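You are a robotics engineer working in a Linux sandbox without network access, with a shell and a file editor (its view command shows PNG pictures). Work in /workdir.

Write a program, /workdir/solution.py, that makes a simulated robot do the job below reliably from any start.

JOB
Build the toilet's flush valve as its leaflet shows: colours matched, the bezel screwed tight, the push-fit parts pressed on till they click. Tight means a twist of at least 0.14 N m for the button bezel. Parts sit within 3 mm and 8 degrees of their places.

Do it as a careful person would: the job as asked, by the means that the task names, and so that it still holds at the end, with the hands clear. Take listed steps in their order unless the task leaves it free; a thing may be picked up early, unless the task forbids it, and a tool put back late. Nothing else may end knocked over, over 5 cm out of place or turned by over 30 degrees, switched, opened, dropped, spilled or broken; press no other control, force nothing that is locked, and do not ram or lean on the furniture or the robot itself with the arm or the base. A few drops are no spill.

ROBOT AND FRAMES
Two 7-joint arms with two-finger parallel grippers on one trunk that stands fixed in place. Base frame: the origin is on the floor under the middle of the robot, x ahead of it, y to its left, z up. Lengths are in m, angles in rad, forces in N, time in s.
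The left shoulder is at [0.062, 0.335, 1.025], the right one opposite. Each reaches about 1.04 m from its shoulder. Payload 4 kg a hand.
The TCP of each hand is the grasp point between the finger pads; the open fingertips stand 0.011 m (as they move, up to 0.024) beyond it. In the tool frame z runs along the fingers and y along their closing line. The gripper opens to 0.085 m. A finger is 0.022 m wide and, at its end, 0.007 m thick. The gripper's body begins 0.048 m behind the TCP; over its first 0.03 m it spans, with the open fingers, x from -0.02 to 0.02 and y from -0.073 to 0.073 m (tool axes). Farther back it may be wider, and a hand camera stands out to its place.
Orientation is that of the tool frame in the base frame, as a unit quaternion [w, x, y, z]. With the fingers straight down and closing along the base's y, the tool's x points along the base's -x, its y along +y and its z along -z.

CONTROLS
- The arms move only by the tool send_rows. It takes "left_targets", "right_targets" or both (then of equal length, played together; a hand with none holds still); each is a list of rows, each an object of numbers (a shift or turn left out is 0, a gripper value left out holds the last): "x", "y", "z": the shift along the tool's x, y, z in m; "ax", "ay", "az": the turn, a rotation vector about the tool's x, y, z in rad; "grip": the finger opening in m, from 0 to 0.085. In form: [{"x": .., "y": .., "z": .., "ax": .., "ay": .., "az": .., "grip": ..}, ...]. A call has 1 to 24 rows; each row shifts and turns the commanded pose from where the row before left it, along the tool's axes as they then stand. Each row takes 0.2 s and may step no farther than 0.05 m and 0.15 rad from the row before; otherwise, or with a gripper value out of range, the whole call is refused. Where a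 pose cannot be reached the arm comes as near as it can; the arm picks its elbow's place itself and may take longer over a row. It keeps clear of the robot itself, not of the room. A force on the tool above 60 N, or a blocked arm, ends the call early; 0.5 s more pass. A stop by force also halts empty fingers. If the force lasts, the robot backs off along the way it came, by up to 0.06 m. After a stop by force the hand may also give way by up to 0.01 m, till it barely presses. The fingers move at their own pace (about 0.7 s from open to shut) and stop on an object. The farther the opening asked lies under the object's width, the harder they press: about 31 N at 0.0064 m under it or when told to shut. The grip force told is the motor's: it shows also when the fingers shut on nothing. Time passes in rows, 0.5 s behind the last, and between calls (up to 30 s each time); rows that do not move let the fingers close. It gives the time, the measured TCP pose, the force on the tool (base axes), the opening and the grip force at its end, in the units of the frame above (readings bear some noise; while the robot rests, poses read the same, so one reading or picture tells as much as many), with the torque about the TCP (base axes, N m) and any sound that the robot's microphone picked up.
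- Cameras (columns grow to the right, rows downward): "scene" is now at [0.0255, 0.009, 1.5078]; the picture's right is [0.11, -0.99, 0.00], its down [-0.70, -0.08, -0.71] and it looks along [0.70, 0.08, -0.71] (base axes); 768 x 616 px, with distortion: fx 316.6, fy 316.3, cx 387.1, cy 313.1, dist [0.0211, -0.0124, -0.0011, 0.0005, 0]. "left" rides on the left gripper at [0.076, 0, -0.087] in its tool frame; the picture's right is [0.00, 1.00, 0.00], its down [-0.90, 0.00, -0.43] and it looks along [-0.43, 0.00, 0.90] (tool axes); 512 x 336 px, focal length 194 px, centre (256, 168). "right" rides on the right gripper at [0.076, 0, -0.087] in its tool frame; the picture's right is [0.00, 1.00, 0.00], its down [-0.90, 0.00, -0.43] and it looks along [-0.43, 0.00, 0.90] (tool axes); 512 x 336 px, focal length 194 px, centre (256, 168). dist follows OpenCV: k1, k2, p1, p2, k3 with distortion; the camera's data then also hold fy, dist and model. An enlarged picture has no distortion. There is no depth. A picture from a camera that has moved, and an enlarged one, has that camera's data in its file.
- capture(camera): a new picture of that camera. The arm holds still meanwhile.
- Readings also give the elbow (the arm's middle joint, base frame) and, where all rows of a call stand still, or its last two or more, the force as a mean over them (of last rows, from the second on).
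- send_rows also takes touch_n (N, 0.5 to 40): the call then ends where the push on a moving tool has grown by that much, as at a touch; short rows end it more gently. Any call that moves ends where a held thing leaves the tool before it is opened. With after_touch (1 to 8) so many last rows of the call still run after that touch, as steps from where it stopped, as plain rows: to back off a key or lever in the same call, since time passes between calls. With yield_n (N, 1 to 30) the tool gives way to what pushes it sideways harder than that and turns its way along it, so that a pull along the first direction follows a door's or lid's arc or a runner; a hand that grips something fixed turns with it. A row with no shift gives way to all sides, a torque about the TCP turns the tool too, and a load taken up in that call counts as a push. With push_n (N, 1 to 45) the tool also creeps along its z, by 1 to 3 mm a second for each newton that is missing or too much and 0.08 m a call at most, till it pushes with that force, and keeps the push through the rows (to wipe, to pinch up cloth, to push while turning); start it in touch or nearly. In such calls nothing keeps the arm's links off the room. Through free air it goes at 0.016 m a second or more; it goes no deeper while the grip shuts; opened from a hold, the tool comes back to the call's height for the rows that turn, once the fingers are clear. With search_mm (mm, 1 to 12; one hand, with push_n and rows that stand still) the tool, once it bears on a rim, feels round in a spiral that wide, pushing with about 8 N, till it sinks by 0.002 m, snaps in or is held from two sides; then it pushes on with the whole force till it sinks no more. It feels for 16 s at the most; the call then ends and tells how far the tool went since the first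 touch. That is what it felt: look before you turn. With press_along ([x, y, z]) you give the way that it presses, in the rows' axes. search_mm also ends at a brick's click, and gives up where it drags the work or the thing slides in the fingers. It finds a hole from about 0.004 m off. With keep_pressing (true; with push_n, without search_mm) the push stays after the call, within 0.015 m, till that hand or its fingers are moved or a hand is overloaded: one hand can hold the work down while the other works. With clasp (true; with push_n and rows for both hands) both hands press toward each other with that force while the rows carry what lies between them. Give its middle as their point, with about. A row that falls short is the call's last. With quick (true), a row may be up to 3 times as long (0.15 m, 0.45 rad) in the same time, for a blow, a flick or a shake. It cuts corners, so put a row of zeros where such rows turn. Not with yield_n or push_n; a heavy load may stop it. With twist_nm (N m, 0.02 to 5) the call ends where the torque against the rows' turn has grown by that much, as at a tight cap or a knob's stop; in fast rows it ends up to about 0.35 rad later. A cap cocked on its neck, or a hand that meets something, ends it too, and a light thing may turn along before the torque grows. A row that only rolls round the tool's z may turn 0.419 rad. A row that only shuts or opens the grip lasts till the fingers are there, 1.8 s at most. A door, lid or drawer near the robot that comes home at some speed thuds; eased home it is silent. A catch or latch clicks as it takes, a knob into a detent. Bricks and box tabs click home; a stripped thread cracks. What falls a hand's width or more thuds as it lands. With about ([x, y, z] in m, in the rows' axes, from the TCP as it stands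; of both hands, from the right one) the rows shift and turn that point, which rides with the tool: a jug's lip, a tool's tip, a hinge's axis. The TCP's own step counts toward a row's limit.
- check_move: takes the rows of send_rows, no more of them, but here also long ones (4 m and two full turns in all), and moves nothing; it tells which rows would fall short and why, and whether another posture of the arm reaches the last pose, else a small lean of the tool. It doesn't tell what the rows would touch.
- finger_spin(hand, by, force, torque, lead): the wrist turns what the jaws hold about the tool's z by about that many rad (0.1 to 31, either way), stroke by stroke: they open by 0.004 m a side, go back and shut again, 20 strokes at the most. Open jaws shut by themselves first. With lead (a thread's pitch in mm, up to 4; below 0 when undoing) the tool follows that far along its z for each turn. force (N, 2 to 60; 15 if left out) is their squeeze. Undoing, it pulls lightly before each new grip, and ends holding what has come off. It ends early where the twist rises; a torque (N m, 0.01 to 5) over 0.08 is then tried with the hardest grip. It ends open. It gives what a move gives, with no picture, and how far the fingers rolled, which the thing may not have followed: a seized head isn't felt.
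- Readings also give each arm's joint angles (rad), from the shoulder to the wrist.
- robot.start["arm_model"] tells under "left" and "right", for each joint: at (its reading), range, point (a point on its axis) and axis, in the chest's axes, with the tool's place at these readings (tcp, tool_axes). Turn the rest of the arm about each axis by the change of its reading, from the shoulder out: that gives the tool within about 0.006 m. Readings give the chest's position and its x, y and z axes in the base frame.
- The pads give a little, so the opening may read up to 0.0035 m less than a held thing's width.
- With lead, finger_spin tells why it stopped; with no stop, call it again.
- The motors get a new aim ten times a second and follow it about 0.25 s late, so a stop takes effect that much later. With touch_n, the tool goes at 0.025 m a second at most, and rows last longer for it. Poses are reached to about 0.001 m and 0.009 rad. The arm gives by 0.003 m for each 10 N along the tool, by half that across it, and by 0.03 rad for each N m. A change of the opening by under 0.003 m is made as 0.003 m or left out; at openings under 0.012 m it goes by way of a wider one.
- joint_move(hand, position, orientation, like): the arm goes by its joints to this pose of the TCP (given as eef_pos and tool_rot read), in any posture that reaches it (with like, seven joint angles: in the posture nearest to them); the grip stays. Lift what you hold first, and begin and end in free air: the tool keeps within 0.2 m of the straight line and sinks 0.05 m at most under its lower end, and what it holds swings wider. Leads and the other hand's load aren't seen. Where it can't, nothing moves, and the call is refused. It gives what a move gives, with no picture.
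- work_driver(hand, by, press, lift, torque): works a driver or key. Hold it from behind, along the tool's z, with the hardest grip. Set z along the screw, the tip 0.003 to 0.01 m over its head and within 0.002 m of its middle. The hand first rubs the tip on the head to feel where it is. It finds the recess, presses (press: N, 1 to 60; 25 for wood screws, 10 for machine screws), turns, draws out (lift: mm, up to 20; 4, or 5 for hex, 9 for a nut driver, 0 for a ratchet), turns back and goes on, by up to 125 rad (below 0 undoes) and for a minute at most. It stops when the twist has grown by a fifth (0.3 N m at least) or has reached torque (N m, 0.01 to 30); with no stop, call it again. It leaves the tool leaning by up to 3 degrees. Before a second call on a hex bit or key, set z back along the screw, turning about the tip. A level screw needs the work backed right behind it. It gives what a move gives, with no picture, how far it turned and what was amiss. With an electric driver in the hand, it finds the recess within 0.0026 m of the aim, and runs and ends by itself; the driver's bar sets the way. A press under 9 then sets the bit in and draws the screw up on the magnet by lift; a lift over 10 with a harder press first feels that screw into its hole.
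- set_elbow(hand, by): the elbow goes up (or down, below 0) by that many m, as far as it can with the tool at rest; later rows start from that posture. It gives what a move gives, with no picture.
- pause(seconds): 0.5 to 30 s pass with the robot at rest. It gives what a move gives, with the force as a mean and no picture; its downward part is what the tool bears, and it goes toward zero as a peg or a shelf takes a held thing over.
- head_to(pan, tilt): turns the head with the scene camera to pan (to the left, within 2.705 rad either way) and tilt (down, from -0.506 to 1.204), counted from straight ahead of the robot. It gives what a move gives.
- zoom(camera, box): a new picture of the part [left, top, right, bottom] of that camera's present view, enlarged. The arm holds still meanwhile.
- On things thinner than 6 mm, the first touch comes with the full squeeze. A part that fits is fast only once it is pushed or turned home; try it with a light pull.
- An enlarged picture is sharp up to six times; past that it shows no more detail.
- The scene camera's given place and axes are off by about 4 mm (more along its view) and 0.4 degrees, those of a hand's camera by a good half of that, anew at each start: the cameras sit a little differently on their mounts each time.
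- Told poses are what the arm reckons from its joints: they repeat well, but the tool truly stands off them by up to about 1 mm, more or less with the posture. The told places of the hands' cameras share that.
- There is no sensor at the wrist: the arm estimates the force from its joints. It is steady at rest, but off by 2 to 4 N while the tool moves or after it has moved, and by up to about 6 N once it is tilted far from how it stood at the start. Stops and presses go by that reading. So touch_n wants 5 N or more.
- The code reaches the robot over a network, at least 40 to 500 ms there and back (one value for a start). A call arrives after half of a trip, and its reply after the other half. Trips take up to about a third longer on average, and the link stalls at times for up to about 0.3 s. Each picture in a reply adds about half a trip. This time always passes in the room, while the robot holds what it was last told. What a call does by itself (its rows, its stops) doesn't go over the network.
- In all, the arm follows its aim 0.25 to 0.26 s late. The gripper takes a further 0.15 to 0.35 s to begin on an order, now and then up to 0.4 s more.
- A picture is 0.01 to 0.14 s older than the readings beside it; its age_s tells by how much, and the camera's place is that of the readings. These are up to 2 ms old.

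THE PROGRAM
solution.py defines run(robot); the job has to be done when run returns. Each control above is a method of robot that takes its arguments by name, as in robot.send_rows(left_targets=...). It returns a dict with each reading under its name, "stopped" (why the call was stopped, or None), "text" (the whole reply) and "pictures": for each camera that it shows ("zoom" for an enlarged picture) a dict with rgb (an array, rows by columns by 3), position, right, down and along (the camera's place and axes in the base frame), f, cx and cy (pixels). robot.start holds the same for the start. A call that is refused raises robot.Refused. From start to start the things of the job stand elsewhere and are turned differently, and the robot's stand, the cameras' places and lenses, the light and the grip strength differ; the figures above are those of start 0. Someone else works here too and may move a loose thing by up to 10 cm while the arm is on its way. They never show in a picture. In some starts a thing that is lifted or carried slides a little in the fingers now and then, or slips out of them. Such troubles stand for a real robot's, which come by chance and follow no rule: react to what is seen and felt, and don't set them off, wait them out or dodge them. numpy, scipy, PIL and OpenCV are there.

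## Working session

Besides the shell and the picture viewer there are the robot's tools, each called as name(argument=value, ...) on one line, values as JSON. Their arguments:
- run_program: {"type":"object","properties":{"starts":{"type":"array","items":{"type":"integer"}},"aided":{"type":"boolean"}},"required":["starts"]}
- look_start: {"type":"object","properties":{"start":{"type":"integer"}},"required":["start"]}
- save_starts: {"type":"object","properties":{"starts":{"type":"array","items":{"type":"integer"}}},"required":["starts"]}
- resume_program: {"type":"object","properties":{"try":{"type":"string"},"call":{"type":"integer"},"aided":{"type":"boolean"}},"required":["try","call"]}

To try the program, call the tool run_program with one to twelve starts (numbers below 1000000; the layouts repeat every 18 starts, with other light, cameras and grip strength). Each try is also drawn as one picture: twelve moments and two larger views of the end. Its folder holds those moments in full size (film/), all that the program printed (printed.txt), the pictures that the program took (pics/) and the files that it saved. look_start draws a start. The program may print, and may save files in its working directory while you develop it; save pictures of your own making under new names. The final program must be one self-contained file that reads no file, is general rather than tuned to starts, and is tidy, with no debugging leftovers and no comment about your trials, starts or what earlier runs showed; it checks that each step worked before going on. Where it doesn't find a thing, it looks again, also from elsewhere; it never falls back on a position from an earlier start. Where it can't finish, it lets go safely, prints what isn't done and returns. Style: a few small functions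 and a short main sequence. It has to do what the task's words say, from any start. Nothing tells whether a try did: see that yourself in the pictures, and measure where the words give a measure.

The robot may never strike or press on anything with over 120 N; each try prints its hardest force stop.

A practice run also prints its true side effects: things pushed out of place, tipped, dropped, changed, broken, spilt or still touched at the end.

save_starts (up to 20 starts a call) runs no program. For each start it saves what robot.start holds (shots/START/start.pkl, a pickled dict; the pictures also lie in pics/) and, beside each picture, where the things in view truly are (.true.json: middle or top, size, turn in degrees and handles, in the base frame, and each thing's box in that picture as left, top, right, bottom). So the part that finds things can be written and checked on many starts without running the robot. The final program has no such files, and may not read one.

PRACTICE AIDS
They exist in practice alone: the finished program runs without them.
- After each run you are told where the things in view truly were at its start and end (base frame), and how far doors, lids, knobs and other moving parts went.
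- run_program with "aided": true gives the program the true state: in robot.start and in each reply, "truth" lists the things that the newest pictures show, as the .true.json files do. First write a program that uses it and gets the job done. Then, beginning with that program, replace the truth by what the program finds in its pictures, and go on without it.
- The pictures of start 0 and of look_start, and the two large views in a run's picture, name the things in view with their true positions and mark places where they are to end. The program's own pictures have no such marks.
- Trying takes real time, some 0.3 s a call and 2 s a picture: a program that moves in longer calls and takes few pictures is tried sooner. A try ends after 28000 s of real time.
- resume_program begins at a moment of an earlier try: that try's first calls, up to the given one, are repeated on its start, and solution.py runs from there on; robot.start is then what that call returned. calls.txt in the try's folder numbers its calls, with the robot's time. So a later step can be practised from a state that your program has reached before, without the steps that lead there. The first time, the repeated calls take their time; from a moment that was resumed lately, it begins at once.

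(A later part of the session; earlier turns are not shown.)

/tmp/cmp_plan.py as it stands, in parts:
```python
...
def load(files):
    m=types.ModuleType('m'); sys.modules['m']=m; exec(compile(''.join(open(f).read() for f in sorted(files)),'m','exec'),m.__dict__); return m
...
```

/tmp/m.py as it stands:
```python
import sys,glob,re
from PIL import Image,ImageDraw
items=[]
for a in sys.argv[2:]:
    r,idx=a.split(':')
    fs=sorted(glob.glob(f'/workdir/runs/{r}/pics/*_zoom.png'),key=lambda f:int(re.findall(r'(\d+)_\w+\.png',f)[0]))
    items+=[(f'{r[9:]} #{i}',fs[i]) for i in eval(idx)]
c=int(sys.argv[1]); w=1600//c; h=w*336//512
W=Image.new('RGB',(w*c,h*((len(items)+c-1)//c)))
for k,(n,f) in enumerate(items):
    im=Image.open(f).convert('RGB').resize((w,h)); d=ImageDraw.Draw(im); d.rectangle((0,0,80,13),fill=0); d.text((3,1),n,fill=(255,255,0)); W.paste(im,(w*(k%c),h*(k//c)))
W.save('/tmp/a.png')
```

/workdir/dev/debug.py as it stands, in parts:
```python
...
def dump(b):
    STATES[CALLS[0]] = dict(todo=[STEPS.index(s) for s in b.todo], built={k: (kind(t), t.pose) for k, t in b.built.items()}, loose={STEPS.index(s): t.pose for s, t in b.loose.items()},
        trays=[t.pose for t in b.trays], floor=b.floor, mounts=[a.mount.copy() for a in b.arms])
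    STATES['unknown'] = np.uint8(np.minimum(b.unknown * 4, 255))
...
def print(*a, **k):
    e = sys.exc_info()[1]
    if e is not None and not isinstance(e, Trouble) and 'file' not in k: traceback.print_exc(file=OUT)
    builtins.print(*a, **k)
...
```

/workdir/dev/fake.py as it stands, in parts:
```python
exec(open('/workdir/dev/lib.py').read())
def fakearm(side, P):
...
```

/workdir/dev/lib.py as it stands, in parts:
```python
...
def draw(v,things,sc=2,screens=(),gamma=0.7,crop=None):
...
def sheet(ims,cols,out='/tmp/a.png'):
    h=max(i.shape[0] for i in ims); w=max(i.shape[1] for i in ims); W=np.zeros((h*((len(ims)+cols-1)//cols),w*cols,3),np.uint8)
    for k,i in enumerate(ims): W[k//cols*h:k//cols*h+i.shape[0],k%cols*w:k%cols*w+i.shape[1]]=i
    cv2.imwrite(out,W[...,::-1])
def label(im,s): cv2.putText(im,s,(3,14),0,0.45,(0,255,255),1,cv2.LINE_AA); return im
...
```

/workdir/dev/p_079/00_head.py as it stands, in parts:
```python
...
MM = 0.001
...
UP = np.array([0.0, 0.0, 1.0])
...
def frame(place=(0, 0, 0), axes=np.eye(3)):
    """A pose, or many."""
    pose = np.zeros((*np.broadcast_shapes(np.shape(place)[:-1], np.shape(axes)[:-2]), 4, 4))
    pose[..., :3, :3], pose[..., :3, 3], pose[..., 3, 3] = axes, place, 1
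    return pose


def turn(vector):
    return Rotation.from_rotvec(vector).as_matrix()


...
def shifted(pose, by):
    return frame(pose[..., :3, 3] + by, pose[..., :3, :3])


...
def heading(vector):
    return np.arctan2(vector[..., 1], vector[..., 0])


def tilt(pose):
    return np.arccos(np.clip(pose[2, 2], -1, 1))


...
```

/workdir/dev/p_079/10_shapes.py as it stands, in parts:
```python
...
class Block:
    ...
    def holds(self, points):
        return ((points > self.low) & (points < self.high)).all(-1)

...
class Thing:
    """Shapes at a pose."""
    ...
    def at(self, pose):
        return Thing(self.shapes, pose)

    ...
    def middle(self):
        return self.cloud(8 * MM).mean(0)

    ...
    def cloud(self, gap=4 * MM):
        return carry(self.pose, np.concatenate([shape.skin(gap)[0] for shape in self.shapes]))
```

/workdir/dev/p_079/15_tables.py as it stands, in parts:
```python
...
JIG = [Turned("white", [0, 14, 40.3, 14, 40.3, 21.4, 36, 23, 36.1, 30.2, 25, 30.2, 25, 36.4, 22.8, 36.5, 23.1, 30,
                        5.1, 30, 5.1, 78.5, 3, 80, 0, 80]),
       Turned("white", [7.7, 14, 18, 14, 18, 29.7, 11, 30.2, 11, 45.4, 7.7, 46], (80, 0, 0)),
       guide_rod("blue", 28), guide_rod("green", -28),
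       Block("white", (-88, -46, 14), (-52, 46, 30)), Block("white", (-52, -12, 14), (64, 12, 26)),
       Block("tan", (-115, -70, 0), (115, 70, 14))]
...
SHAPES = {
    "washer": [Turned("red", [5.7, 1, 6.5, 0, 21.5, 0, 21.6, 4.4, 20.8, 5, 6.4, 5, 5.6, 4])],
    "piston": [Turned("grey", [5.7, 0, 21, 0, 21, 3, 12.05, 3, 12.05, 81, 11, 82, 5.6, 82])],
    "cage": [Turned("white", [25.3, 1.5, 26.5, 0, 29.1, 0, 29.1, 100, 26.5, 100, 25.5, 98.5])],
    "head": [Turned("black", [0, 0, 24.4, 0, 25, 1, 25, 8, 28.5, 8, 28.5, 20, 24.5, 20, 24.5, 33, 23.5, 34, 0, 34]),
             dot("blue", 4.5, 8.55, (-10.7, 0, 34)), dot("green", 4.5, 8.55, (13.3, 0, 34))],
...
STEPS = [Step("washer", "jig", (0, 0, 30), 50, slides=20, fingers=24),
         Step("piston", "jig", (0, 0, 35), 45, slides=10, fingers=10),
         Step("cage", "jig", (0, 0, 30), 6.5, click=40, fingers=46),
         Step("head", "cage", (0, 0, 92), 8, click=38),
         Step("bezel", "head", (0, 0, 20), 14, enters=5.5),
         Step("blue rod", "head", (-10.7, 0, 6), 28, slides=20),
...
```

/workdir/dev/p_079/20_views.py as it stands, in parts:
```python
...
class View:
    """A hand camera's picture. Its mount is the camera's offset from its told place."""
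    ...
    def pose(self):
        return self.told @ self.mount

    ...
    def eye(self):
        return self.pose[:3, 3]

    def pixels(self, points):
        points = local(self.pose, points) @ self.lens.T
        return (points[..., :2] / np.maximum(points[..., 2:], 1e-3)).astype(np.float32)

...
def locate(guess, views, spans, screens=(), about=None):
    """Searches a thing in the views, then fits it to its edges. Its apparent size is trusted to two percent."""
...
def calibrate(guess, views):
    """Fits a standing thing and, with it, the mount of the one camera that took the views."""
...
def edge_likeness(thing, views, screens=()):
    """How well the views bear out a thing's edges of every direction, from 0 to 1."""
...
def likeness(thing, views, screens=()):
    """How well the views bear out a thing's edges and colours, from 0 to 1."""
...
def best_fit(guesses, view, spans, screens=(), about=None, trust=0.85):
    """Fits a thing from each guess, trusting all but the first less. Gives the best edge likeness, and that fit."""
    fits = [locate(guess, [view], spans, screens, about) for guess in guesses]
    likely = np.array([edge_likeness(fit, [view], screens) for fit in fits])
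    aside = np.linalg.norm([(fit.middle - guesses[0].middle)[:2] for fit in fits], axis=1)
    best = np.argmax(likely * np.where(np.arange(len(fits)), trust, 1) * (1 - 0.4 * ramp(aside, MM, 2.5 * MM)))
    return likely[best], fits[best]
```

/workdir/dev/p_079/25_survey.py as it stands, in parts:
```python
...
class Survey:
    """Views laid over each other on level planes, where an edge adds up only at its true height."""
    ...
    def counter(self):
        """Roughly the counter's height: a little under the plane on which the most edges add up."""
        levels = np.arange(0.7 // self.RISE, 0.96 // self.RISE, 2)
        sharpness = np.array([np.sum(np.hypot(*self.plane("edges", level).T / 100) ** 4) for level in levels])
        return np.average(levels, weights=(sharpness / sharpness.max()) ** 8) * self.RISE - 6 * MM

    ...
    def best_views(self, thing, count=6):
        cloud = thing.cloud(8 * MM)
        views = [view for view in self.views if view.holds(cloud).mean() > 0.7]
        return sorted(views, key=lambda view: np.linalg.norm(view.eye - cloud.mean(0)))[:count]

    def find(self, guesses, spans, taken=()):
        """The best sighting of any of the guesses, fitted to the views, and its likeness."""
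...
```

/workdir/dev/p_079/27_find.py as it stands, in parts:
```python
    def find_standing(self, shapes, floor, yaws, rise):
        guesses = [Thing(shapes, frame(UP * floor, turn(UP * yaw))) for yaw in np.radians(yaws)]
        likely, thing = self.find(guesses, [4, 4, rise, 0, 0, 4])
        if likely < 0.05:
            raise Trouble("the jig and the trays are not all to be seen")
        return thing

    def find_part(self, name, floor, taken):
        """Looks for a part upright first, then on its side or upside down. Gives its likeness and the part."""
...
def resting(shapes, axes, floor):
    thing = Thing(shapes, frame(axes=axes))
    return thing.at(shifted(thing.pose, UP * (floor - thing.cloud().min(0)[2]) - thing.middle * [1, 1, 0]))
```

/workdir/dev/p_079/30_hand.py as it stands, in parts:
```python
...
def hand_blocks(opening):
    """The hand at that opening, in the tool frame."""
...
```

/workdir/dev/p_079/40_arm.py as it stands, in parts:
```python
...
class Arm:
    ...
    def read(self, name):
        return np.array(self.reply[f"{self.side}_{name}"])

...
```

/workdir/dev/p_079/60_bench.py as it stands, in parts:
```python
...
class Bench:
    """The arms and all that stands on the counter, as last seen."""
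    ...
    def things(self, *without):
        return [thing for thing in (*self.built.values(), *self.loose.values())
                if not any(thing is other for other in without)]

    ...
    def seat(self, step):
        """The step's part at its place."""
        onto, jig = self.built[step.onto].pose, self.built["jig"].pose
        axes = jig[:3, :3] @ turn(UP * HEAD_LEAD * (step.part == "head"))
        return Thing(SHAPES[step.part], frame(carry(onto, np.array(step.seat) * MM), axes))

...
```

```bash
cd /workdir && python - <<'E'
L=[l.split() for l in open('runs/081_start37015/calls.txt')]
z=[(l[0],float(l[1])) for l in L if l[3]=='zoom']
print(len(z)); print(' '.join(f'{i}:{c}@{t:.0f}' for i,(c,t) in enumerate(z) if t>1000))
E
cat dev/p/20_views.py dev/p/25_survey.py
```

```text
331
131:572@1000 132:580@1018 133:582@1021 134:585@1026 135:600@1049 136:602@1051 137:607@1070 138:611@1076 139:618@1091 140:620@1094 141:623@1099 142:635@1117 143:637@1119 144:643@1141 145:647@1147 146:655@1164 147:657@1167 148:660@1173 149:672@1191 150:674@1193 151:679@1208 152:683@1214 153:691@1231 154:693@1234 155:696@1241 156:706@1261 157:708@1263 158:714@1284 159:718@1291 160:730@1318 161:733@1322 162:736@1325 163:739@1329 164:742@1333 165:745@1336 166:748@1340 167:751@1345 168:754@1348 169:759@1357 170:762@1360 171:765@1364 172:768@1368 173:771@1372 174:774@1376 175:777@1380 176:780@1383 177:783@1386 178:788@1425 179:790@1427 180:793@1434 181:795@1436 182:798@1442 183:800@1445 184:805@1488 185:812@1503 186:815@1507 187:818@1512 188:821@1516 189:824@1520 190:827@1524 191:830@1528 192:833@1531 193:836@1536 194:842@1548 195:845@1552 196:848@1556 197:851@1560 198:854@1565 199:857@1568 200:860@1572 201:863@1576 202:866@1580 203:871@1611 204:873@1613 205:876@1617 206:878@1620 207:881@1624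 208:883@1627 209:890@1674 210:898@1693 211:901@1697 212:904@1700 213:907@1705 214:910@1709 215:913@1712 216:916@1717 217:919@1720 218:922@1724 219:928@1740 220:931@1745 221:934@1749 222:937@1752 223:940@1756 224:943@1761 225:946@1765 226:949@1768 227:952@1772 228:957@1805 229:960@1810 230:962@1812 231:965@1818 232:967@1821 233:972@1864 234:979@1878 235:982@1882 236:985@1886 237:988@1889 238:991@1893 239:994@1897 240:997@1900 241:1000@1904 242:1003@1908 243:1009@1920 244:1012@1924 245:1015@1928 246:1018@1933 247:1021@1937 248:1024@1940 249:1027@1944 250:1030@1948 251:1033@1951 252:1038@1991 253:1040@1993 254:1043@1999 255:1045@2002 256:1048@2008 257:1050@2010 258:1056@2050 259:1059@2055 260:1062@2059 261:1065@2064 262:1068@2067 263:1071@2072 264:1074@2076 265:1077@2079 266:1080@2084 267:1086@2095 268:1089@2100 269:1092@2104 270:1095@2108 271:1098@2113 272:1101@2117 273:1104@2120 274:1107@2125 275:1110@2129 276:1115@2162 277:1117@2165 278:1120@2170 279:1122@2172 280:1125@2179 281:1127@2181 282:1132@2226 283:1139@2240 284:1142@2245 285:1145@2248 286:1148@2253 287:1151@2256 288:1154@2260 289:1157@2265 290:1160@2268 291:1163@2272 292:1169@2290 293:1172@2294 294:1175@2298 295:1178@2301 296:1181@2305 297:1184@2310 298:1187@2314 299:1190@2317 300:1193@2322 301:1198@2355 302:1200@2358 303:1203@2363 304:1205@2365 305:1208@2370 306:1210@2372 307:1216@2414 308:1219@2418 309:1222@2422 310:1225@2425 311:1228@2429 312:1231@2433 313:1234@2436 314:1237@2440 315:1240@2444 316:1246@2454 317:1249@2458 318:1252@2461 319:1255@2467 320:1258@2471 321:1261@2474 322:1264@2478 323:1267@2482 324:1270@2485 325:1275@2528 326:1277@2530 327:1280@2537 328:1282@2539 329:1285@2544 330:1290@2589


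# ------------------------------------------------------------------------------------ pictures

HUES = {"red": (2, 14, 0.5), "orange": (24, 10, 0.7), "tan": (34, 9, 0.35), "yellow": (45, 10, 0.65),
        "green": (118, 40, 0.27), "blue": (225, 20, 0.35)}


def ramp(value, low, high):
    return np.clip((value - low) / (high - low), 0, 1)


def disc(radius):
    return cv2.getStructuringElement(cv2.MORPH_ELLIPSE, (int(2 * radius + 1),) * 2)


def grain(slopes):
    """Each pixel's edge as a complex number: twice its normal's angle, of length 1 on a clear edge."""
    strength = cv2.dilate(np.sum(np.abs(slopes) ** 2, -1), np.ones((3, 3)))
    return (np.sum(slopes ** 2, -1) / (strength + 0.015 ** 2)).astype(np.complex64)[..., None].view(np.float32)


def grain_weights(directions):
    """Factors that make the grain of edges along these directions real and positive."""
    return -np.exp(-2j * heading(directions)).astype(np.complex64)


class View:
    """A hand camera's picture. Its mount is the camera's offset from its told place."""

    def __init__(self, picture, mount, hand):
        axes = Rotation.from_matrix(np.transpose([picture[k] for k in ("right", "down", "along")]))
        self.told, self.mount, self.hand = frame(picture["position"], axes.as_matrix()), mount, hand
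        self.lens = np.array([[picture["f"], 0, picture["cx"] - 0.5], [0, picture["f"], picture["cy"] - 0.5],
                              [0, 0, 1]])
        rgb = cv2.GaussianBlur(picture["rgb"].astype(np.float32) / 255, (0, 0), 0.7)
        self.image, self.size = np.sqrt(rgb + 0.01), np.array(rgb.shape[1::-1])

    @property
    def pose(self):
        return self.told @ self.mount

    @property
    def eye(self):
        return self.pose[:3, 3]

    def pixels(self, points):
        points = local(self.pose, points) @ self.lens.T
        return (points[..., :2] / np.maximum(points[..., 2:], 1e-3)).astype(np.float32)

    def holds(self, points, margin=3):
        pixels = self.pixels(points)
        return ((pixels > margin) & (pixels < self.size - margin)).all(-1)

    def sample(self, image, points):
        return cv2.remap(image, self.pixels(points), None, cv2.INTER_LINEAR, borderMode=cv2.BORDER_REPLICATE)

    def slopes(self):
        return [cv2.Sobel(self.image, cv2.CV_32F, *way, scale=0.125) for way in ((1, 0), (0, 1))]

    @cached_property
    def grain(self):
        across, down = self.slopes()
        return grain(across + 1j * down)

    def level_grain(self):
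        """The grain as it lies on a level plane, in the base's axes."""
        across, down = self.slopes()
        u, v = np.meshgrid(*((np.arange(n) - c) / self.lens[0, 0] for n, c in zip(self.size, self.lens[:2, 2])))
        right, below, ahead = self.pose[0, :3] + 1j * self.pose[1, :3]
        return grain(across * (right - u * ahead)[..., None] + down * (below - v * ahead)[..., None])

    def clear(self, screens):
        """1 where neither the hand nor one of the screens is in the picture."""
        mask = np.ones(self.size[::-1], np.float32)
        for thing in (self.hand, *screens):
            for points in thing.outlines(4 * MM):
                if local(self.pose, points)[:, 2].min() > 0.01:
                    cv2.fillConvexPoly(mask, cv2.convexHull(self.pixels(points).astype(int)), 0)
        return mask

    def colour(self, name, points=None):
        """How much each pixel, or each of these points, looks like that colour, from 0 to 1."""
        shades = self.image if points is None else self.sample(self.image, points[None])
        hue, saturation, value = cv2.split(cv2.cvtColor(shades ** 2, cv2.COLOR_RGB2HSV))
        if name == "black":
            return ramp(value, 0.6, 0.35) * ramp(saturation * value, 0.16, 0.08)
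        if name in ("white", "grey"):
            return ramp(saturation, 0.45, 0.3) * ramp(value, *((0.15, 0.4) if name == "white" else (0.05, 0.15)))
        middle, width, least = HUES[name]
        off = np.abs((hue - middle + 180) % 360 - 180)
        return ramp(off, width * 1.3, width * 0.7) * ramp(saturation, least - 0.1, least + 0.05)

    def ways(self, points, along):
        return grain_weights(self.pixels(points + MM * along) - self.pixels(points))

    def support(self, thing, moves, about, blur, screens):
        """How well the picture's edges agree with the thing's, for each of many small moves of it."""
        points, along = thing.edges(self.eye, (self.hand, *screens))
        keep = np.flatnonzero(self.holds(points))
        if not len(keep):
            return np.zeros(len(moves))
        points, along = (each[keep[::len(keep) // 250 + 1]] for each in (points, along))
        blur = max(blur * self.lens[0, 0] / local(self.pose, points)[:, 2].mean(), 0.3)
        moved = carry(about, local(about, points) @ turn(-moves[:, 3:]) + moves[:, None, :3])
        found = self.sample(cv2.GaussianBlur(self.grain, (0, 0), blur), moved).view(np.complex64)[..., 0]
        return (found @ self.ways(points, along)).real

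    def match(self, thing, reach, screens=()):
        """For each visible edge point: the way across the edge, how far off the picture has it, how clearly."""
        points, along = thing.edges(self.eye, (self.hand, *screens))
        across = np.cross(along, unit(points - self.eye))
        keep = self.holds(points) & (np.linalg.norm(across, axis=1) > 0.15)
        points, across = points[keep], unit(across[keep])
        if not len(points):
            return points, across, np.zeros(0), np.zeros(0)
        pixel = local(self.pose, points)[:, 2] / self.lens[0, 0]
        along = np.cross(across, unit(points - self.eye))
        width = max(reach / pixel.mean(), 1.2)
        steps = np.arange(-np.ceil(2 * width) - 3, np.ceil(2 * width) + 4) / 2
        lines = points[:, None] + steps[:, None] * (across * pixel[:, None])[:, None]
        shades = sum(self.sample(self.image, lines + (k * along * pixel[:, None])[:, None]) for k in (-2, 0, 2)) / 3
        slope = np.linalg.norm(shades[:, 2:] - shades[:, :-2], axis=2)
        left, peak, right = slope[:, :-2], slope[:, 1:-1], slope[:, 2:]
        offsets = steps[2:-2] + np.clip((right - left) / (4 * (2 * peak - left - right) + 1e-9), -0.25, 0.25)
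        clear = ((peak >= left) & (peak >= right)) * peak ** 2 / (peak ** 2 + 0.02 ** 2)
        found = self.sample(self.grain, lines[:, 2:-2]).view(np.complex64)[..., 0]
        parallel = np.cos(np.angle(found * self.ways(points, along)[:, None]))
        clear *= np.exp(-(offsets / width) ** 2) * ramp(parallel, 0, 0.9)
        best = np.arange(len(points)), clear.argmax(1)
        return points, across, offsets[best] * pixel, clear[best]


def search(guess, views, spans, about, screens=()):
    """Tries shifts (mm) and turns (degrees) of a thing up to spans; gives the one that agrees best."""
    cloud, moved = local(about, guess.cloud(8 * MM)), np.zeros(6)
    scale = np.array([1, 1, 1, *(np.linalg.norm(np.cross(cloud, axis), axis=1).max() for axis in np.eye(3))])
    spans = np.array(spans) * MM_AND_DEGREES * scale + 1e-9
    while spans.max() > 0.7 * MM:
        step = max(spans.max() / 12, 0.3 * MM)
        while np.prod(2 * (spans // step) + 1) > 2500:
            step *= 1.1
        moves = step * np.array(list(itertools.product(*(np.arange(-n, n + 1) for n in spans // step))))
        thing, pivot = guess.moved(moved, about), about @ frame(moved[:3])
        scores = sum(view.support(thing, moves / scale, pivot, step / 2, screens) for view in views)
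        moved += moves[np.argmax(scores * (1 - 0.1 * np.sum((moves / spans) ** 2, 1)))] / scale
        spans = np.minimum(spans, min(2.2 * step, 0.6 * spans.max()))
    return moved


def locate(guess, views, spans, screens=(), about=None):
    """Searches a thing in the views, then fits it to its edges. Its apparent size is trusted to two percent."""
    about = frame(guess.middle) if about is None else about
    moved, slack = search(guess, views, spans, about, screens), np.array(spans) * MM_AND_DEGREES / 3 + 1e-6
    for reach in np.array([1, 0.7, 0.5, 0.4, 0.3]) * MM:
        thing = guess.moved(moved, about)
        points, across, offsets, clear = map(np.concatenate, zip(*(v.match(thing, reach, screens) for v in views)))
        lever, way = local(about, points) - moved[:3], across @ about[:3, :3]
        size = 0.02 * np.sum((points - thing.middle) * across, 1)
        rows = np.column_stack([np.hstack([way, np.cross(lever, way)]) * slack, size])
        moved += slack * robust_step(rows, offsets, clear, reach, np.append(moved / slack, 0))[:6]
    return guess.moved(moved, about)


def calibrate(guess, views):
    """Fits a standing thing and, with it, the mount of the one camera that took the views."""
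    slack = np.tile(MM_AND_DEGREES, 2) * [5, 5, 5, 0.05, 0.05, 3, 3, 3, 3, 0.35, 0.35, 0.35]
    moved, thing, about = np.zeros(12), guess, frame(guess.middle)
    for span, reach in (12, 2), (6, 1.3), (0, 1), (0, 0.7), (0, 0.5), (0, 0.4):
        found = []
        for view in views:
            seen = thing.moved(search(thing, [view], [span, span, 0, 0, 0, span / 2], about), about)
            points, across, offsets, clear = view.match(seen, reach * MM)
            offsets += np.sum(across * (points - carry(thing.pose, local(seen.pose, points))), 1)
            rows = np.hstack([across, np.cross(points - thing.middle, across),
                              -across @ view.pose[:3, :3], -np.cross(points - view.eye, across) @ view.pose[:3, :3]])
            found.append((rows * slack, offsets, clear))
        moved += slack * robust_step(*map(np.concatenate, zip(*found)), reach * MM, moved / slack)
        thing, views[0].mount[:] = guess.moved(moved[:6], about), frame(moved[6:9], turn(moved[9:]))
    return thing


def robust_step(rows, offsets, clear, reach, moved):
    """Least squares that discounts stray matches and holds each unknown near zero."""
    step = np.zeros(rows.shape[1])
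    for _ in range(3):
        weights = clear / (reach ** 2 + (2 * (offsets - rows @ step)) ** 2)
        step = np.linalg.solve((rows.T * weights) @ rows + np.eye(len(step)), (rows.T * weights) @ offsets - moved)
    return step


def edge_likeness(thing, views, screens=()):
    """How well the views bear out a thing's edges of every direction, from 0 to 1."""
    clear, ways = [], []
    for view in views:
        points, across, _, found = view.match(thing, 0.4 * MM, screens)
        clear.extend(found)
        ways.extend(view.ways(points, across))
    weights = np.maximum(np.outer(np.exp(2j * np.pi * np.arange(6) / 6), ways).real, 0) ** 2
    shares = weights @ clear / (weights.sum(1) + 1)
    return (shares.mean() + shares.min()) / 2


def likeness(thing, views, screens=()):
    """How well the views bear out a thing's edges and colours, from 0 to 1."""
    colours = {}
    for view in views:
        for name, points in thing.patches(view.eye, 4 * MM, (view.hand, *screens)).items():
            points = points[view.holds(points)]
            if len(points):
                colours.setdefault(name, []).extend(view.colour(name, points)[0])
    shares = [ramp(np.mean(each), -0.1, 0.5) for each in colours.values()]
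    return edge_likeness(thing, views, screens) * min([1, *shares])


def best_fit(guesses, view, spans, screens=(), about=None, trust=0.85):
    """Fits a thing from each guess, trusting all but the first less. Gives the best edge likeness, and that fit."""
    fits = [locate(guess, [view], spans, screens, about) for guess in guesses]
    likely = np.array([edge_likeness(fit, [view], screens) for fit in fits])
    aside = np.linalg.norm([(fit.middle - guesses[0].middle)[:2] for fit in fits], axis=1)
    best = np.argmax(likely * np.where(np.arange(len(fits)), trust, 1) * (1 - 0.4 * ramp(aside, MM, 2.5 * MM)))
    return likely[best], fits[best]


# -------------------------------------------------------------------------------------- survey

class Survey:
    """Views laid over each other on level planes, where an edge adds up only at its true height."""
    CELL, RISE, LOW, SHAPE = 1.5 * MM, 3 * MM, np.array([0.36, -0.66]), (350, 890)

    def __init__(self, views, screens=()):
        self.views, self.masks = views, [view.clear(screens) for view in views]

    @lru_cache(3)
    def layer(self, name):
        if name == "edges":
            return [cv2.GaussianBlur(view.level_grain(), (0, 0), 0.8) * 1.5 * mask[..., None]
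                    for view, mask in zip(self.views, self.masks)]
        return [mask * view.colour(name) for view, mask in zip(self.views, self.masks)]

    def overlay(self, images, height):
        """The sum of one image for each view, on the plane at that height."""
        grid = np.array([[0, self.CELL, self.LOW[0]], [self.CELL, 0, self.LOW[1]], [0, 0, height], [0, 0, 1]])
        return sum(cv2.warpPerspective(image, view.lens @ np.linalg.inv(view.pose)[:3] @ grid, self.SHAPE[::-1],
                                       flags=cv2.INTER_LINEAR | cv2.WARP_INVERSE_MAP)
                   for view, image in zip(self.views, images)).ravel()

    @lru_cache(24)
    def cover(self, level):
        return np.float16(self.overlay(self.masks, level * self.RISE) + 1)

    @lru_cache(120)
    def plane(self, name, level):
        """The mean of a layer on a level, in hundredths: a row of one or two channels for each cell."""
        total = self.overlay(self.layer(name), level * self.RISE).reshape(np.prod(self.SHAPE), -1)
        return np.int8(np.clip(100 * total / self.cover(level)[:, None], -127, 127))

    def counter(self):
        """Roughly the counter's height: a little under the plane on which the most edges add up."""
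        levels = np.arange(0.7 // self.RISE, 0.96 // self.RISE, 2)
        sharpness = np.array([np.sum(np.hypot(*self.plane("edges", level).T / 100) ** 4) for level in levels])
        return np.average(levels, weights=(sharpness / sharpness.max()) ** 8) * self.RISE - 6 * MM

    def foreign(self, things, floor):
        """Spots on the counter that lack the colour which it has round these things."""
        around = np.concatenate([points[::9] for thing in things for points in thing.outlines(15 * MM)])
        around[:, 2], odd = floor, []
        for view, mask in zip(self.views, self.masks):
            tint, seen = unit(view.image), view.holds(around) & (view.sample(mask, around[None])[0] > 0.5)
            usual = np.median(view.sample(tint, around[None])[0, seen], 0) if seen.any() else tint
            odd.append(mask * ramp(np.linalg.norm(tint - usual, axis=2), 0.06, 0.12))
        solid = np.uint8(self.overlay(odd, floor) > 0.65 * self.overlay(self.masks, floor) + 0.3)
        return self.places(np.flatnonzero(cv2.morphologyEx(solid.reshape(self.SHAPE), cv2.MORPH_OPEN, disc(2))))

    def gather(self, name, points, weights, cells):
        """The mean of a layer at these points, for the points moved to each of the cells."""
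        pick = slice(None, None, len(points) // (60 if name == "edges" else 12) + 1)
        steps = np.rint(points[pick] / [self.CELL, self.CELL, self.RISE]).astype(int)
        return sum(np.float32(self.plane(name, level).take(cells + i * self.SHAPE[1] + j, 0, mode="wrap")).dot(weight)
                   for (i, j, level), weight in zip(steps, weights[pick])) / (100 * len(steps))

    def places(self, cells):
        i, j = np.divmod(cells, self.SHAPE[1])
        return np.stack([self.LOW[0] + i * self.CELL, self.LOW[1] + j * self.CELL, 0 * i], -1)

    def cells(self, taken):
        """The cells that no round shape of these things covers."""
        free = np.ones(self.SHAPE, np.uint8)
        for thing in taken:
            for shape, points in zip(thing.shapes, thing.outlines(0)):
                if isinstance(shape, Turned):
                    outline = np.rint((points[:, 1::-1] - self.LOW[::-1]) / self.CELL).astype(int)
                    cv2.fillConvexPoly(free, cv2.convexHull(outline), 0)
        return np.flatnonzero(free)

    def sightings(self, thing, cells):
        """The two likeliest places, with scores, for a thing that is posed over the base's origin."""
        eye, scores = 9 * UP, np.ones(len(cells), np.float32)
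        for name, points in sorted(thing.patches(eye, 4 * MM).items(), key=lambda item: len(item[1])):
            share = self.gather(name, points, np.ones((len(points), 1), np.float32), cells)
            cells, scores = cells[share > 0.2], (scores * np.minimum(share + 0.4, 1))[share > 0.2]
        points, along = thing.edges(eye)
        weights = grain_weights(along).conj()[:, None].view(np.float32)
        scores, places = scores * self.gather("edges", points, weights, cells), self.places(cells)
        for _ in range(2 if len(cells) else 0):
            best = scores.argmax()
            yield scores[best], thing.at(shifted(thing.pose, places[best]))
            scores[np.linalg.norm(places - places[best], axis=1) < 12 * MM] = -1

    def best_views(self, thing, count=6):
        cloud = thing.cloud(8 * MM)
        views = [view for view in self.views if view.holds(cloud).mean() > 0.7]
        return sorted(views, key=lambda view: np.linalg.norm(view.eye - cloud.mean(0)))[:count]

    def find(self, guesses, spans, taken=()):
        """The best sighting of any of the guesses, fitted to the views, and its likeness."""
        cells, tried, found = self.cells(taken), [], [(0, None)]
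        sightings = [sighting for guess in guesses for sighting in self.sightings(guess, cells)]
        for _, thing in sorted(sightings, key=lambda sighting: -sighting[0]):
            alike = [other for other in tried if np.linalg.norm(other.middle - thing.middle) < 15 * MM]
            if len(tried) < 7 and len(alike) < 3 and all(thing.apart(other) > 8 * MM for other in alike):
                views = self.best_views(thing)
                if len(views) > 1:
                    tried.append(thing)
                    thing = locate(thing, views, spans, taken)
                    found.append((likeness(thing, views, taken), thing))
        return max(found, key=first)
```

```bash
cd /workdir && python /tmp/m.py 5 "081_start37015:[156,157,158,159,160,161,170,171,178,179,180,181,182,183,184,209,233,282,330,228]"
```

```text
(no output)
```

View /tmp/a.png

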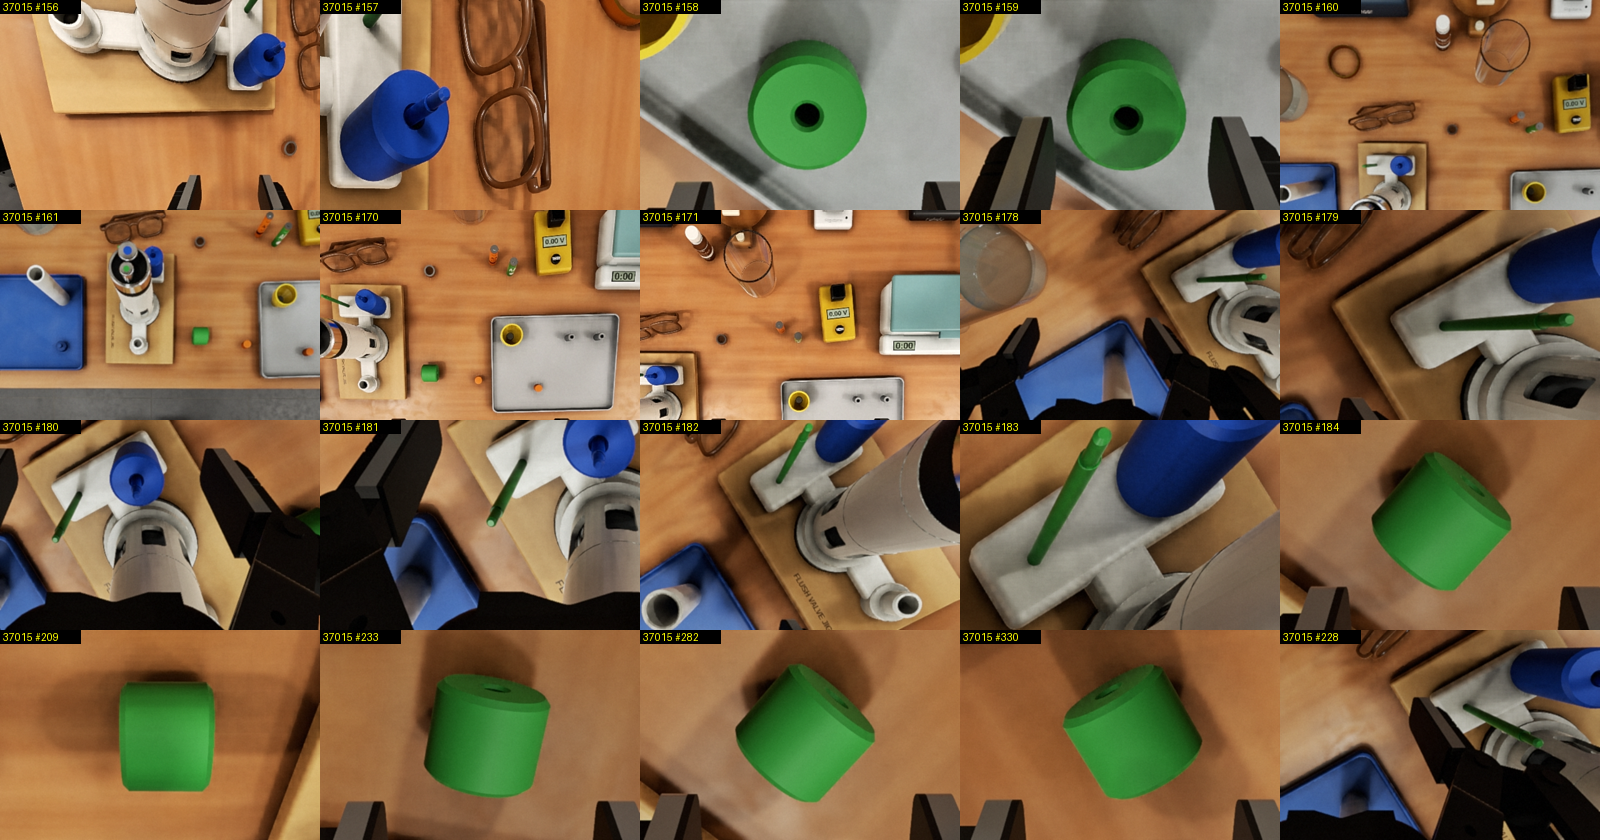

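```bash
cd /workdir && nproc && cat dev/lib.py | head -30; cat > /tmp/gf.py <<'E'
exec(open('/workdir/dev/lib.py').read())
import json,re,sys
R='/workdir/runs/081_start37015/pics/'
fs=sorted(glob.glob(R+'*_zoom.png'),key=lambda f:int(re.findall(r'(\d+)_\w+\.png',f)[0]))
CAM=frame([0.076,0,-0.087],Rotation.from_matrix(np.transpose([[0,1,0],[-.9,0,-.43],[-.43,0,.9]])).as_matrix())
mounts={1:np.eye(4),-1:np.eye(4)}
def view(i,side,w=0.085):
    p=json.load(open(fs[i].replace('.png','.json'))); p['rgb']=cv2.imread(fs[i])[...,::-1].copy()
    v=View(p,mounts[side],None); v.hand=Thing(hand_blocks(w),v.told@np.linalg.inv(CAM)); v.rgb=p['rgb']; return v
def sweep(i): return [view(i+k,1 if k<9 else -1) for k in range(18)]
import os
if not os.path.exists('/tmp/gf.pkl'):
    views=sweep(0); s=Survey(views); jig=s.find_standing(JIG,s.counter(),range(0,360,3),6); fits=[]
    for side,i in (1,18),(-1,23):
        own=[v for v in views if v.mount is mounts[side] and v.holds(jig.cloud()).mean()>0.7]+[view(i+k,side) for k in range(5)]
        fits.append(calibrate(jig,own).pose)
    jig=jig.at(frame(np.mean(fits,0)[:3,3],turn(UP*heading(np.mean(fits,0)[:3,0]))))
    pickle.dump((mounts,jig.pose),open('/tmp/gf.pkl','wb'))
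m,jp=pickle.load(open('/tmp/gf.pkl','rb')); mounts.update(m)
def bench():
    b=Bench.__new__(Bench); b.todo=list(STEPS)[10:]; b.built={'jig':Thing(JIG,jp)}; b.missed=[]; b.mishaps=1; b.floor=jp[2,3]; b.loose={}
    for st in STEPS[:10]: b.built[st.name]=b.seat(st)
    return b
def show(t): return f'{t.middle.round(4)} tilt {np.degrees(tilt(t.pose)):.0f} head {np.degrees(heading(t.pose[:3,2])):.0f}'
E
cat > /tmp/gf1.py <<'E'
exec(open('/tmp/gf.py').read())
print(jp[:3,3])
b=bench(); i=int(sys.argv[1]); s=Survey(sweep(i),b.built.values())
real=s.find
def spy(g,sp,t=()):
    l,p=real(g,sp,t); print(i,'  find',len(g),round(l,3),show(p) if p else None); return l,p
s.find=spy
l,p=s.find_part('green float',b.floor,b.things()); print(i,round(l,3),show(p))
gs=[resting(SHAPES['green float'],turn(UP*np.radians(w))@turn([0,np.pi/2,0]),b.floor+r*MM) for w in range(0,360,10) for r in (2,8,15,30)]
s.find(gs,[3,3,4,9,9,9],b.things())
E
export OMP_NUM_THREADS=1; time python /tmp/gf1.py 160; for i in 185 210 283; do python /tmp/gf1.py $i & done; wait
```

```text
2
import glob,pickle,sys,time
exec(''.join(open(f).read() for f in sorted(glob.glob('/workdir/dev/p/*.py'))))
NAMES={'washer':'seal washer','piston':'lift piston','cage':'valve cage','head':'valve head','bezel':'button bezel','blue rod':'blue push rod','green rod':'green push rod','large button':'large flush button','small button':'small flush button','blue float':'blue float','green float':'green float','stop':'float stop','tube':'overflow tube','funnel':'overflow funnel'}
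def mkview(p,mount=None):
    if isinstance(p['tool'],tuple): p['tool']=frame(*p['tool'])
    v=View(p,np.eye(4) if mount is None else mount,Thing(hand_blocks(p.get('width',0.085)),p['tool'])); v.rgb=p['rgb']; return v
def draw(v,things,sc=2,screens=(),gamma=0.7,crop=None):
    im=cv2.resize((255*(v.rgb/255.)**gamma).astype(np.uint8),None,fx=sc,fy=sc,interpolation=cv2.INTER_CUBIC)
    for t in things:
        P,_=t.edges(v.eye,(v.hand,*screens))
        if len(P):
            for u in (v.pixels(P)+0.5)*sc-0.5:
                if np.abs(u).max()<1e4: cv2.circle(im,tuple((u*16).round().astype(int)),int(16*1.1),(255,0,255),-1,cv2.LINE_AA,4)
    if crop is not None:
        c=((v.pixels(things[0].cloud().mean(0))+.5)*sc); im=cv2.getRectSubPix(im,crop,(float(c[0]),float(c[1])))
    return im
def sheet(ims,cols,out='/tmp/a.png'):
    h=max(i.shape[0] for i in ims); w=max(i.shape[1] for i in ims); W=np.zeros((h*((len(ims)+cols-1)//cols),w*cols,3),np.uint8)
    for k,i in enumerate(ims): W[k//cols*h:k//cols*h+i.shape[0],k%cols*w:k%cols*w+i.shape[1]]=i
    cv2.imwrite(out,W[...,::-1])
def label(im,s): cv2.putText(im,s,(3,14),0,0.45,(0,255,255),1,cv2.LINE_AA); return im
def corners(pairs,reach=1.0):
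    """pairs: (thing, view); prints per profile corner and side the measured offsets"""
    th0=pairs[0][0]
    for si,sh in enumerate(th0.shapes):
        if not isinstance(sh,Turned): continue
        R=[]
        for th,v in pairs:
            P,A,O,C=v.match(th,reach*MM); L=local(th.pose,P)-sh.at; a=A@th.pose[:3,:3]
            r=np.hypot(L[:,0],L[:,1]); R.append(np.c_[r,L[:,2],(a[:,:2]*L[:,:2]).sum(1)/r,a[:,2],O,C])
[0.58645697 0.13420397 0.82738213]
160   find 6 0.289 [0.5255 0.0106 0.8452] tilt 0 head -169
160   find 144 0.31 [0.527  0.0107 0.8498] tilt 90 head -1
160   find 5 0.28 [0.525  0.0108 0.8458] tilt 180 head -149
160   find 180 0.337 [0.5284 0.0107 0.851 ] tilt 76 head 0
160 0.332 [0.5255 0.0106 0.8452] tilt 0 head -169
160   find 144 0.31 [0.527  0.0107 0.8498] tilt 90 head -1
[0.58645697 0.13420397 0.82738213]
283   find 6 0.299 [0.5265 0.0112 0.8446] tilt 0 head 142
283   find 144 0.301 [0.527  0.0125 0.8468] tilt 92 head -0
283   find 5 0.266 [0.5248 0.0109 0.8466] tilt 180 head -123
283   find 180 0.297 [0.528  0.0099 0.8494] tilt 79 head -1
283 0.344 [0.5265 0.0112 0.8446] tilt 0 head 142
283   find 144 0.301 [0.527  0.0125 0.8468] tilt 92 head -0
[0.58645697 0.13420397 0.82738213]
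185   find 6 0.293 [0.5274 0.0107 0.8461] tilt 0 head 21
185   find 144 0.327 [0.5271 0.0124 0.8477] tilt 88 head 180
185   find 5 0.279 [0.5261 0.0107 0.8468] tilt 180 head -17
185   find 180 0.327 [0.5283 0.0106 0.8502] tilt 78 head 0
185 0.337 [0.5274 0.0107 0.8461] tilt 0 head 21
185   find 144 0.327 [0.5271 0.0124 0.8477] tilt 88 head 180
[0.58645697 0.13420397 0.82738213]
210   find 6 0.299 [0.527  0.0112 0.8448] tilt 0 head -104
210   find 144 0.333 [0.527  0.0126 0.8469] tilt 91 head -1
210   find 5 0.247 [0.5246 0.0105 0.8454] tilt 180 head 172
210   find 180 0.292 [0.5253 0.0113 0.8481] tilt 83 head 179
210 0.344 [0.527  0.0112 0.8448] tilt 0 head -104
210   find 144 0.333 [0.527  0.0126 0.8469] tilt 91 head -1
real	0m42.351s
user	0m45.498s
sys	0m2.306s
```

```bash
cd /workdir && cat > /tmp/gf2.py <<'E'
exec(open('/tmp/gf.py').read())
b=bench(); s=Survey(sweep(210),b.built.values())
t=resting(SHAPES['green float'],turn([0,np.pi/2,0]),b.floor); t=t.at(shifted(t.pose,[0.527,0.0122,0]))
vs=s.best_views(t); t=locate(t,vs,[3,3,4,9,9,9],b.things()); print(show(t),likeness(t,vs,b.things()),edge_likeness(t,vs,b.things()))
ims=[]
for v in vs:
    ims.append(label(draw(v,[t],6,b.things(),1,(260,260)),f'{edge_likeness(t,[v],b.things()):.2f}'))
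for v in vs:
    im=cv2.resize(v.rgb,None,fx=6,fy=6,interpolation=cv2.INTER_CUBIC); c=(v.pixels(t.middle)+.5)*6; ims.append(cv2.getRectSubPix(im,(260,260),(float(c[0]),float(c[1]))))
for i in 184,209,233,282,330:
    v=view(i,-1,0.042); about=frame(t.middle,turn(UP*heading(t.pose[:3,2]))); l,f=best_fit([t],v,[7,7,4,0,5,10],b.things(),about); print(i,l,show(f))
    ims.append(label(draw(v,[f],1,b.things(),1,(260,260)),f'{l:.2f}'))
sheet(ims,6)
E
OMP_NUM_THREADS=1 python /tmp/gf2.py; sed -n 1,97p dev/p/10_shapes.py
```

```text
[0.527  0.0123 0.8467] tilt 91 head -1 0.34293044427435204 0.34293044427435204
184 0.19038108499057754 [0.5253 0.01   0.8467] tilt 91 head -0
209 0.10620760664154012 [0.5235 0.0143 0.8457] tilt 90 head -1
233 0.17348807045592093 [0.5278 0.0124 0.8467] tilt 90 head 1
282 0.21440407629924185 [0.5253 0.0098 0.8467] tilt 91 head 0
330 0.2586636499240065 [0.5332 0.0086 0.8469] tilt 92 head 0


# -------------------------------------------------------------------------------------- shapes

def ring(radius, height, angles):
    return np.stack(np.broadcast_arrays(radius * np.cos(angles), radius * np.sin(angles), height), -1)


def round_angles(radius, gap, least=12):
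    return np.linspace(0, 2 * np.pi, max(least, int(2 * np.pi * radius / gap)), endpoint=False)


class Turned:
    """A body of revolution; its profile runs anticlockwise in (radius, height)."""

    def __init__(self, colour, profile, at=(0, 0, 0)):
        self.colour = colour
        self.start = np.reshape(profile, (-1, 2)) * MM
        self.run = np.roll(self.start, -1, 0) - self.start
        self.normal = unit(self.run[:, ::-1] * [1, -1])
        self.at, self.skin = np.array(at) * MM, cache(self.skin)

    def placed(self, pose):
        """The shape, without its colour, as it stands on an upright thing at that pose."""
        return Turned(None, self.start / MM, carry(pose, self.at) / MM)

    def edges(self, eye):
        """Points on its rims and silhouettes, with the edge's direction and the way out."""
        eye, found = eye - self.at, []
        for (r, z), run, normal, before in zip(self.start, self.run, self.normal, np.roll(self.normal, 1, 0)):
            if r > 0 and normal @ before < 0.95:
                far = np.linalg.norm(eye - z * UP)
                angles = round_angles(r, min(3.5 * MM, np.clip(r / 8, 0.007 * far, 0.02 * far)), 20)
                found.append((ring(r, z, angles), ring(1, 0, angles + np.pi / 2),
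                              ring(*unit(normal + before), angles)))
            if normal[0] > 0.3 and run[1] > 3 * MM:
                swing = (r + normal[1] / normal[0] * (z - eye[2])) / (np.hypot(*eye[:2]) + 1e-9)
                count = int(run[1] / (3 * MM))
                share = (np.arange(count) + 0.5) / count
                for side in (-1, 1) if abs(swing) < 1 else ():
                    angles = np.full(count, heading(eye) + side * np.arccos(swing))
                    found.append((ring(r + share * run[0], z + share * run[1], angles),
                                  ring(*unit(run), angles), ring(*normal, angles)))
        points, along, out = map(np.concatenate, zip(*found))
        return points + self.at, along, out

    def skin(self, gap):
        """Points all over its surface, with the way out."""
        found = []
        for start, run, normal in zip(self.start, self.run, self.normal):
            count = int(np.linalg.norm(run) / gap) + 1
            for r, z in start + np.outer(np.arange(count) + 0.5, run) / count:
                if r > 0:
                    angles = round_angles(r, gap, 6)
                    found.append((ring(r, z, angles), ring(*normal, angles)))
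        points, out = map(np.concatenate, zip(*found))
        return points + self.at, out

    def hides(self, points, eye):
        x, y, z = (points - self.at).T[:, :, None]
        ray = (eye - points).T[:, :, None]
        (r, height), (widen, rise) = self.start.T, self.run.T
        t0, t1 = (height - z) / (ray[2] + 1e-9), rise / (ray[2] + 1e-9)
        x, y = x + t0 * ray[0], y + t0 * ray[1]
        a = t1 ** 2 * (ray[0] ** 2 + ray[1] ** 2) - widen ** 2 + 1e-18
        b = t1 * (x * ray[0] + y * ray[1]) - r * widen
        square = b * b - a * (x * x + y * y - r * r)
        share = (-b + np.sqrt(np.abs(square)) * np.array([-1, 1])[:, None, None]) / a
        return ((square > 0) & (share >= 0) & (share <= 1) & (t0 + share * t1 > 0)).any((0, 2))


class Block:
    """A box between two corners. It hides things and is in the way, but gives no edges to match."""

    def __init__(self, colour, low, high):
        self.colour, self.low, self.high = colour, np.array(low) * MM, np.array(high) * MM
        self.skin = cache(self.skin)

    def edges(self, eye):
        return np.zeros((3, 0, 3))

    def skin(self, gap):
        ticks = (np.linspace(low, high, int((high - low) / gap) + 2) for low, high in zip(self.low, self.high))
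        points = np.reshape(np.meshgrid(*ticks), (3, -1)).T
        out = 1.0 * (points == self.high) - (points == self.low)
        return points[out.any(1)], unit(out[out.any(1)])

    def holds(self, points):
        return ((points > self.low) & (points < self.high)).all(-1)

    def hides(self, points, eye):
        ray = eye - points + 1e-12
        one, other = (self.low - points) / ray, (self.high - points) / ray
        enter, leave = np.minimum(one, other).max(1), np.maximum(one, other).min(1)
        return (enter < leave) & (leave > 0) & (enter < 0.9)
```

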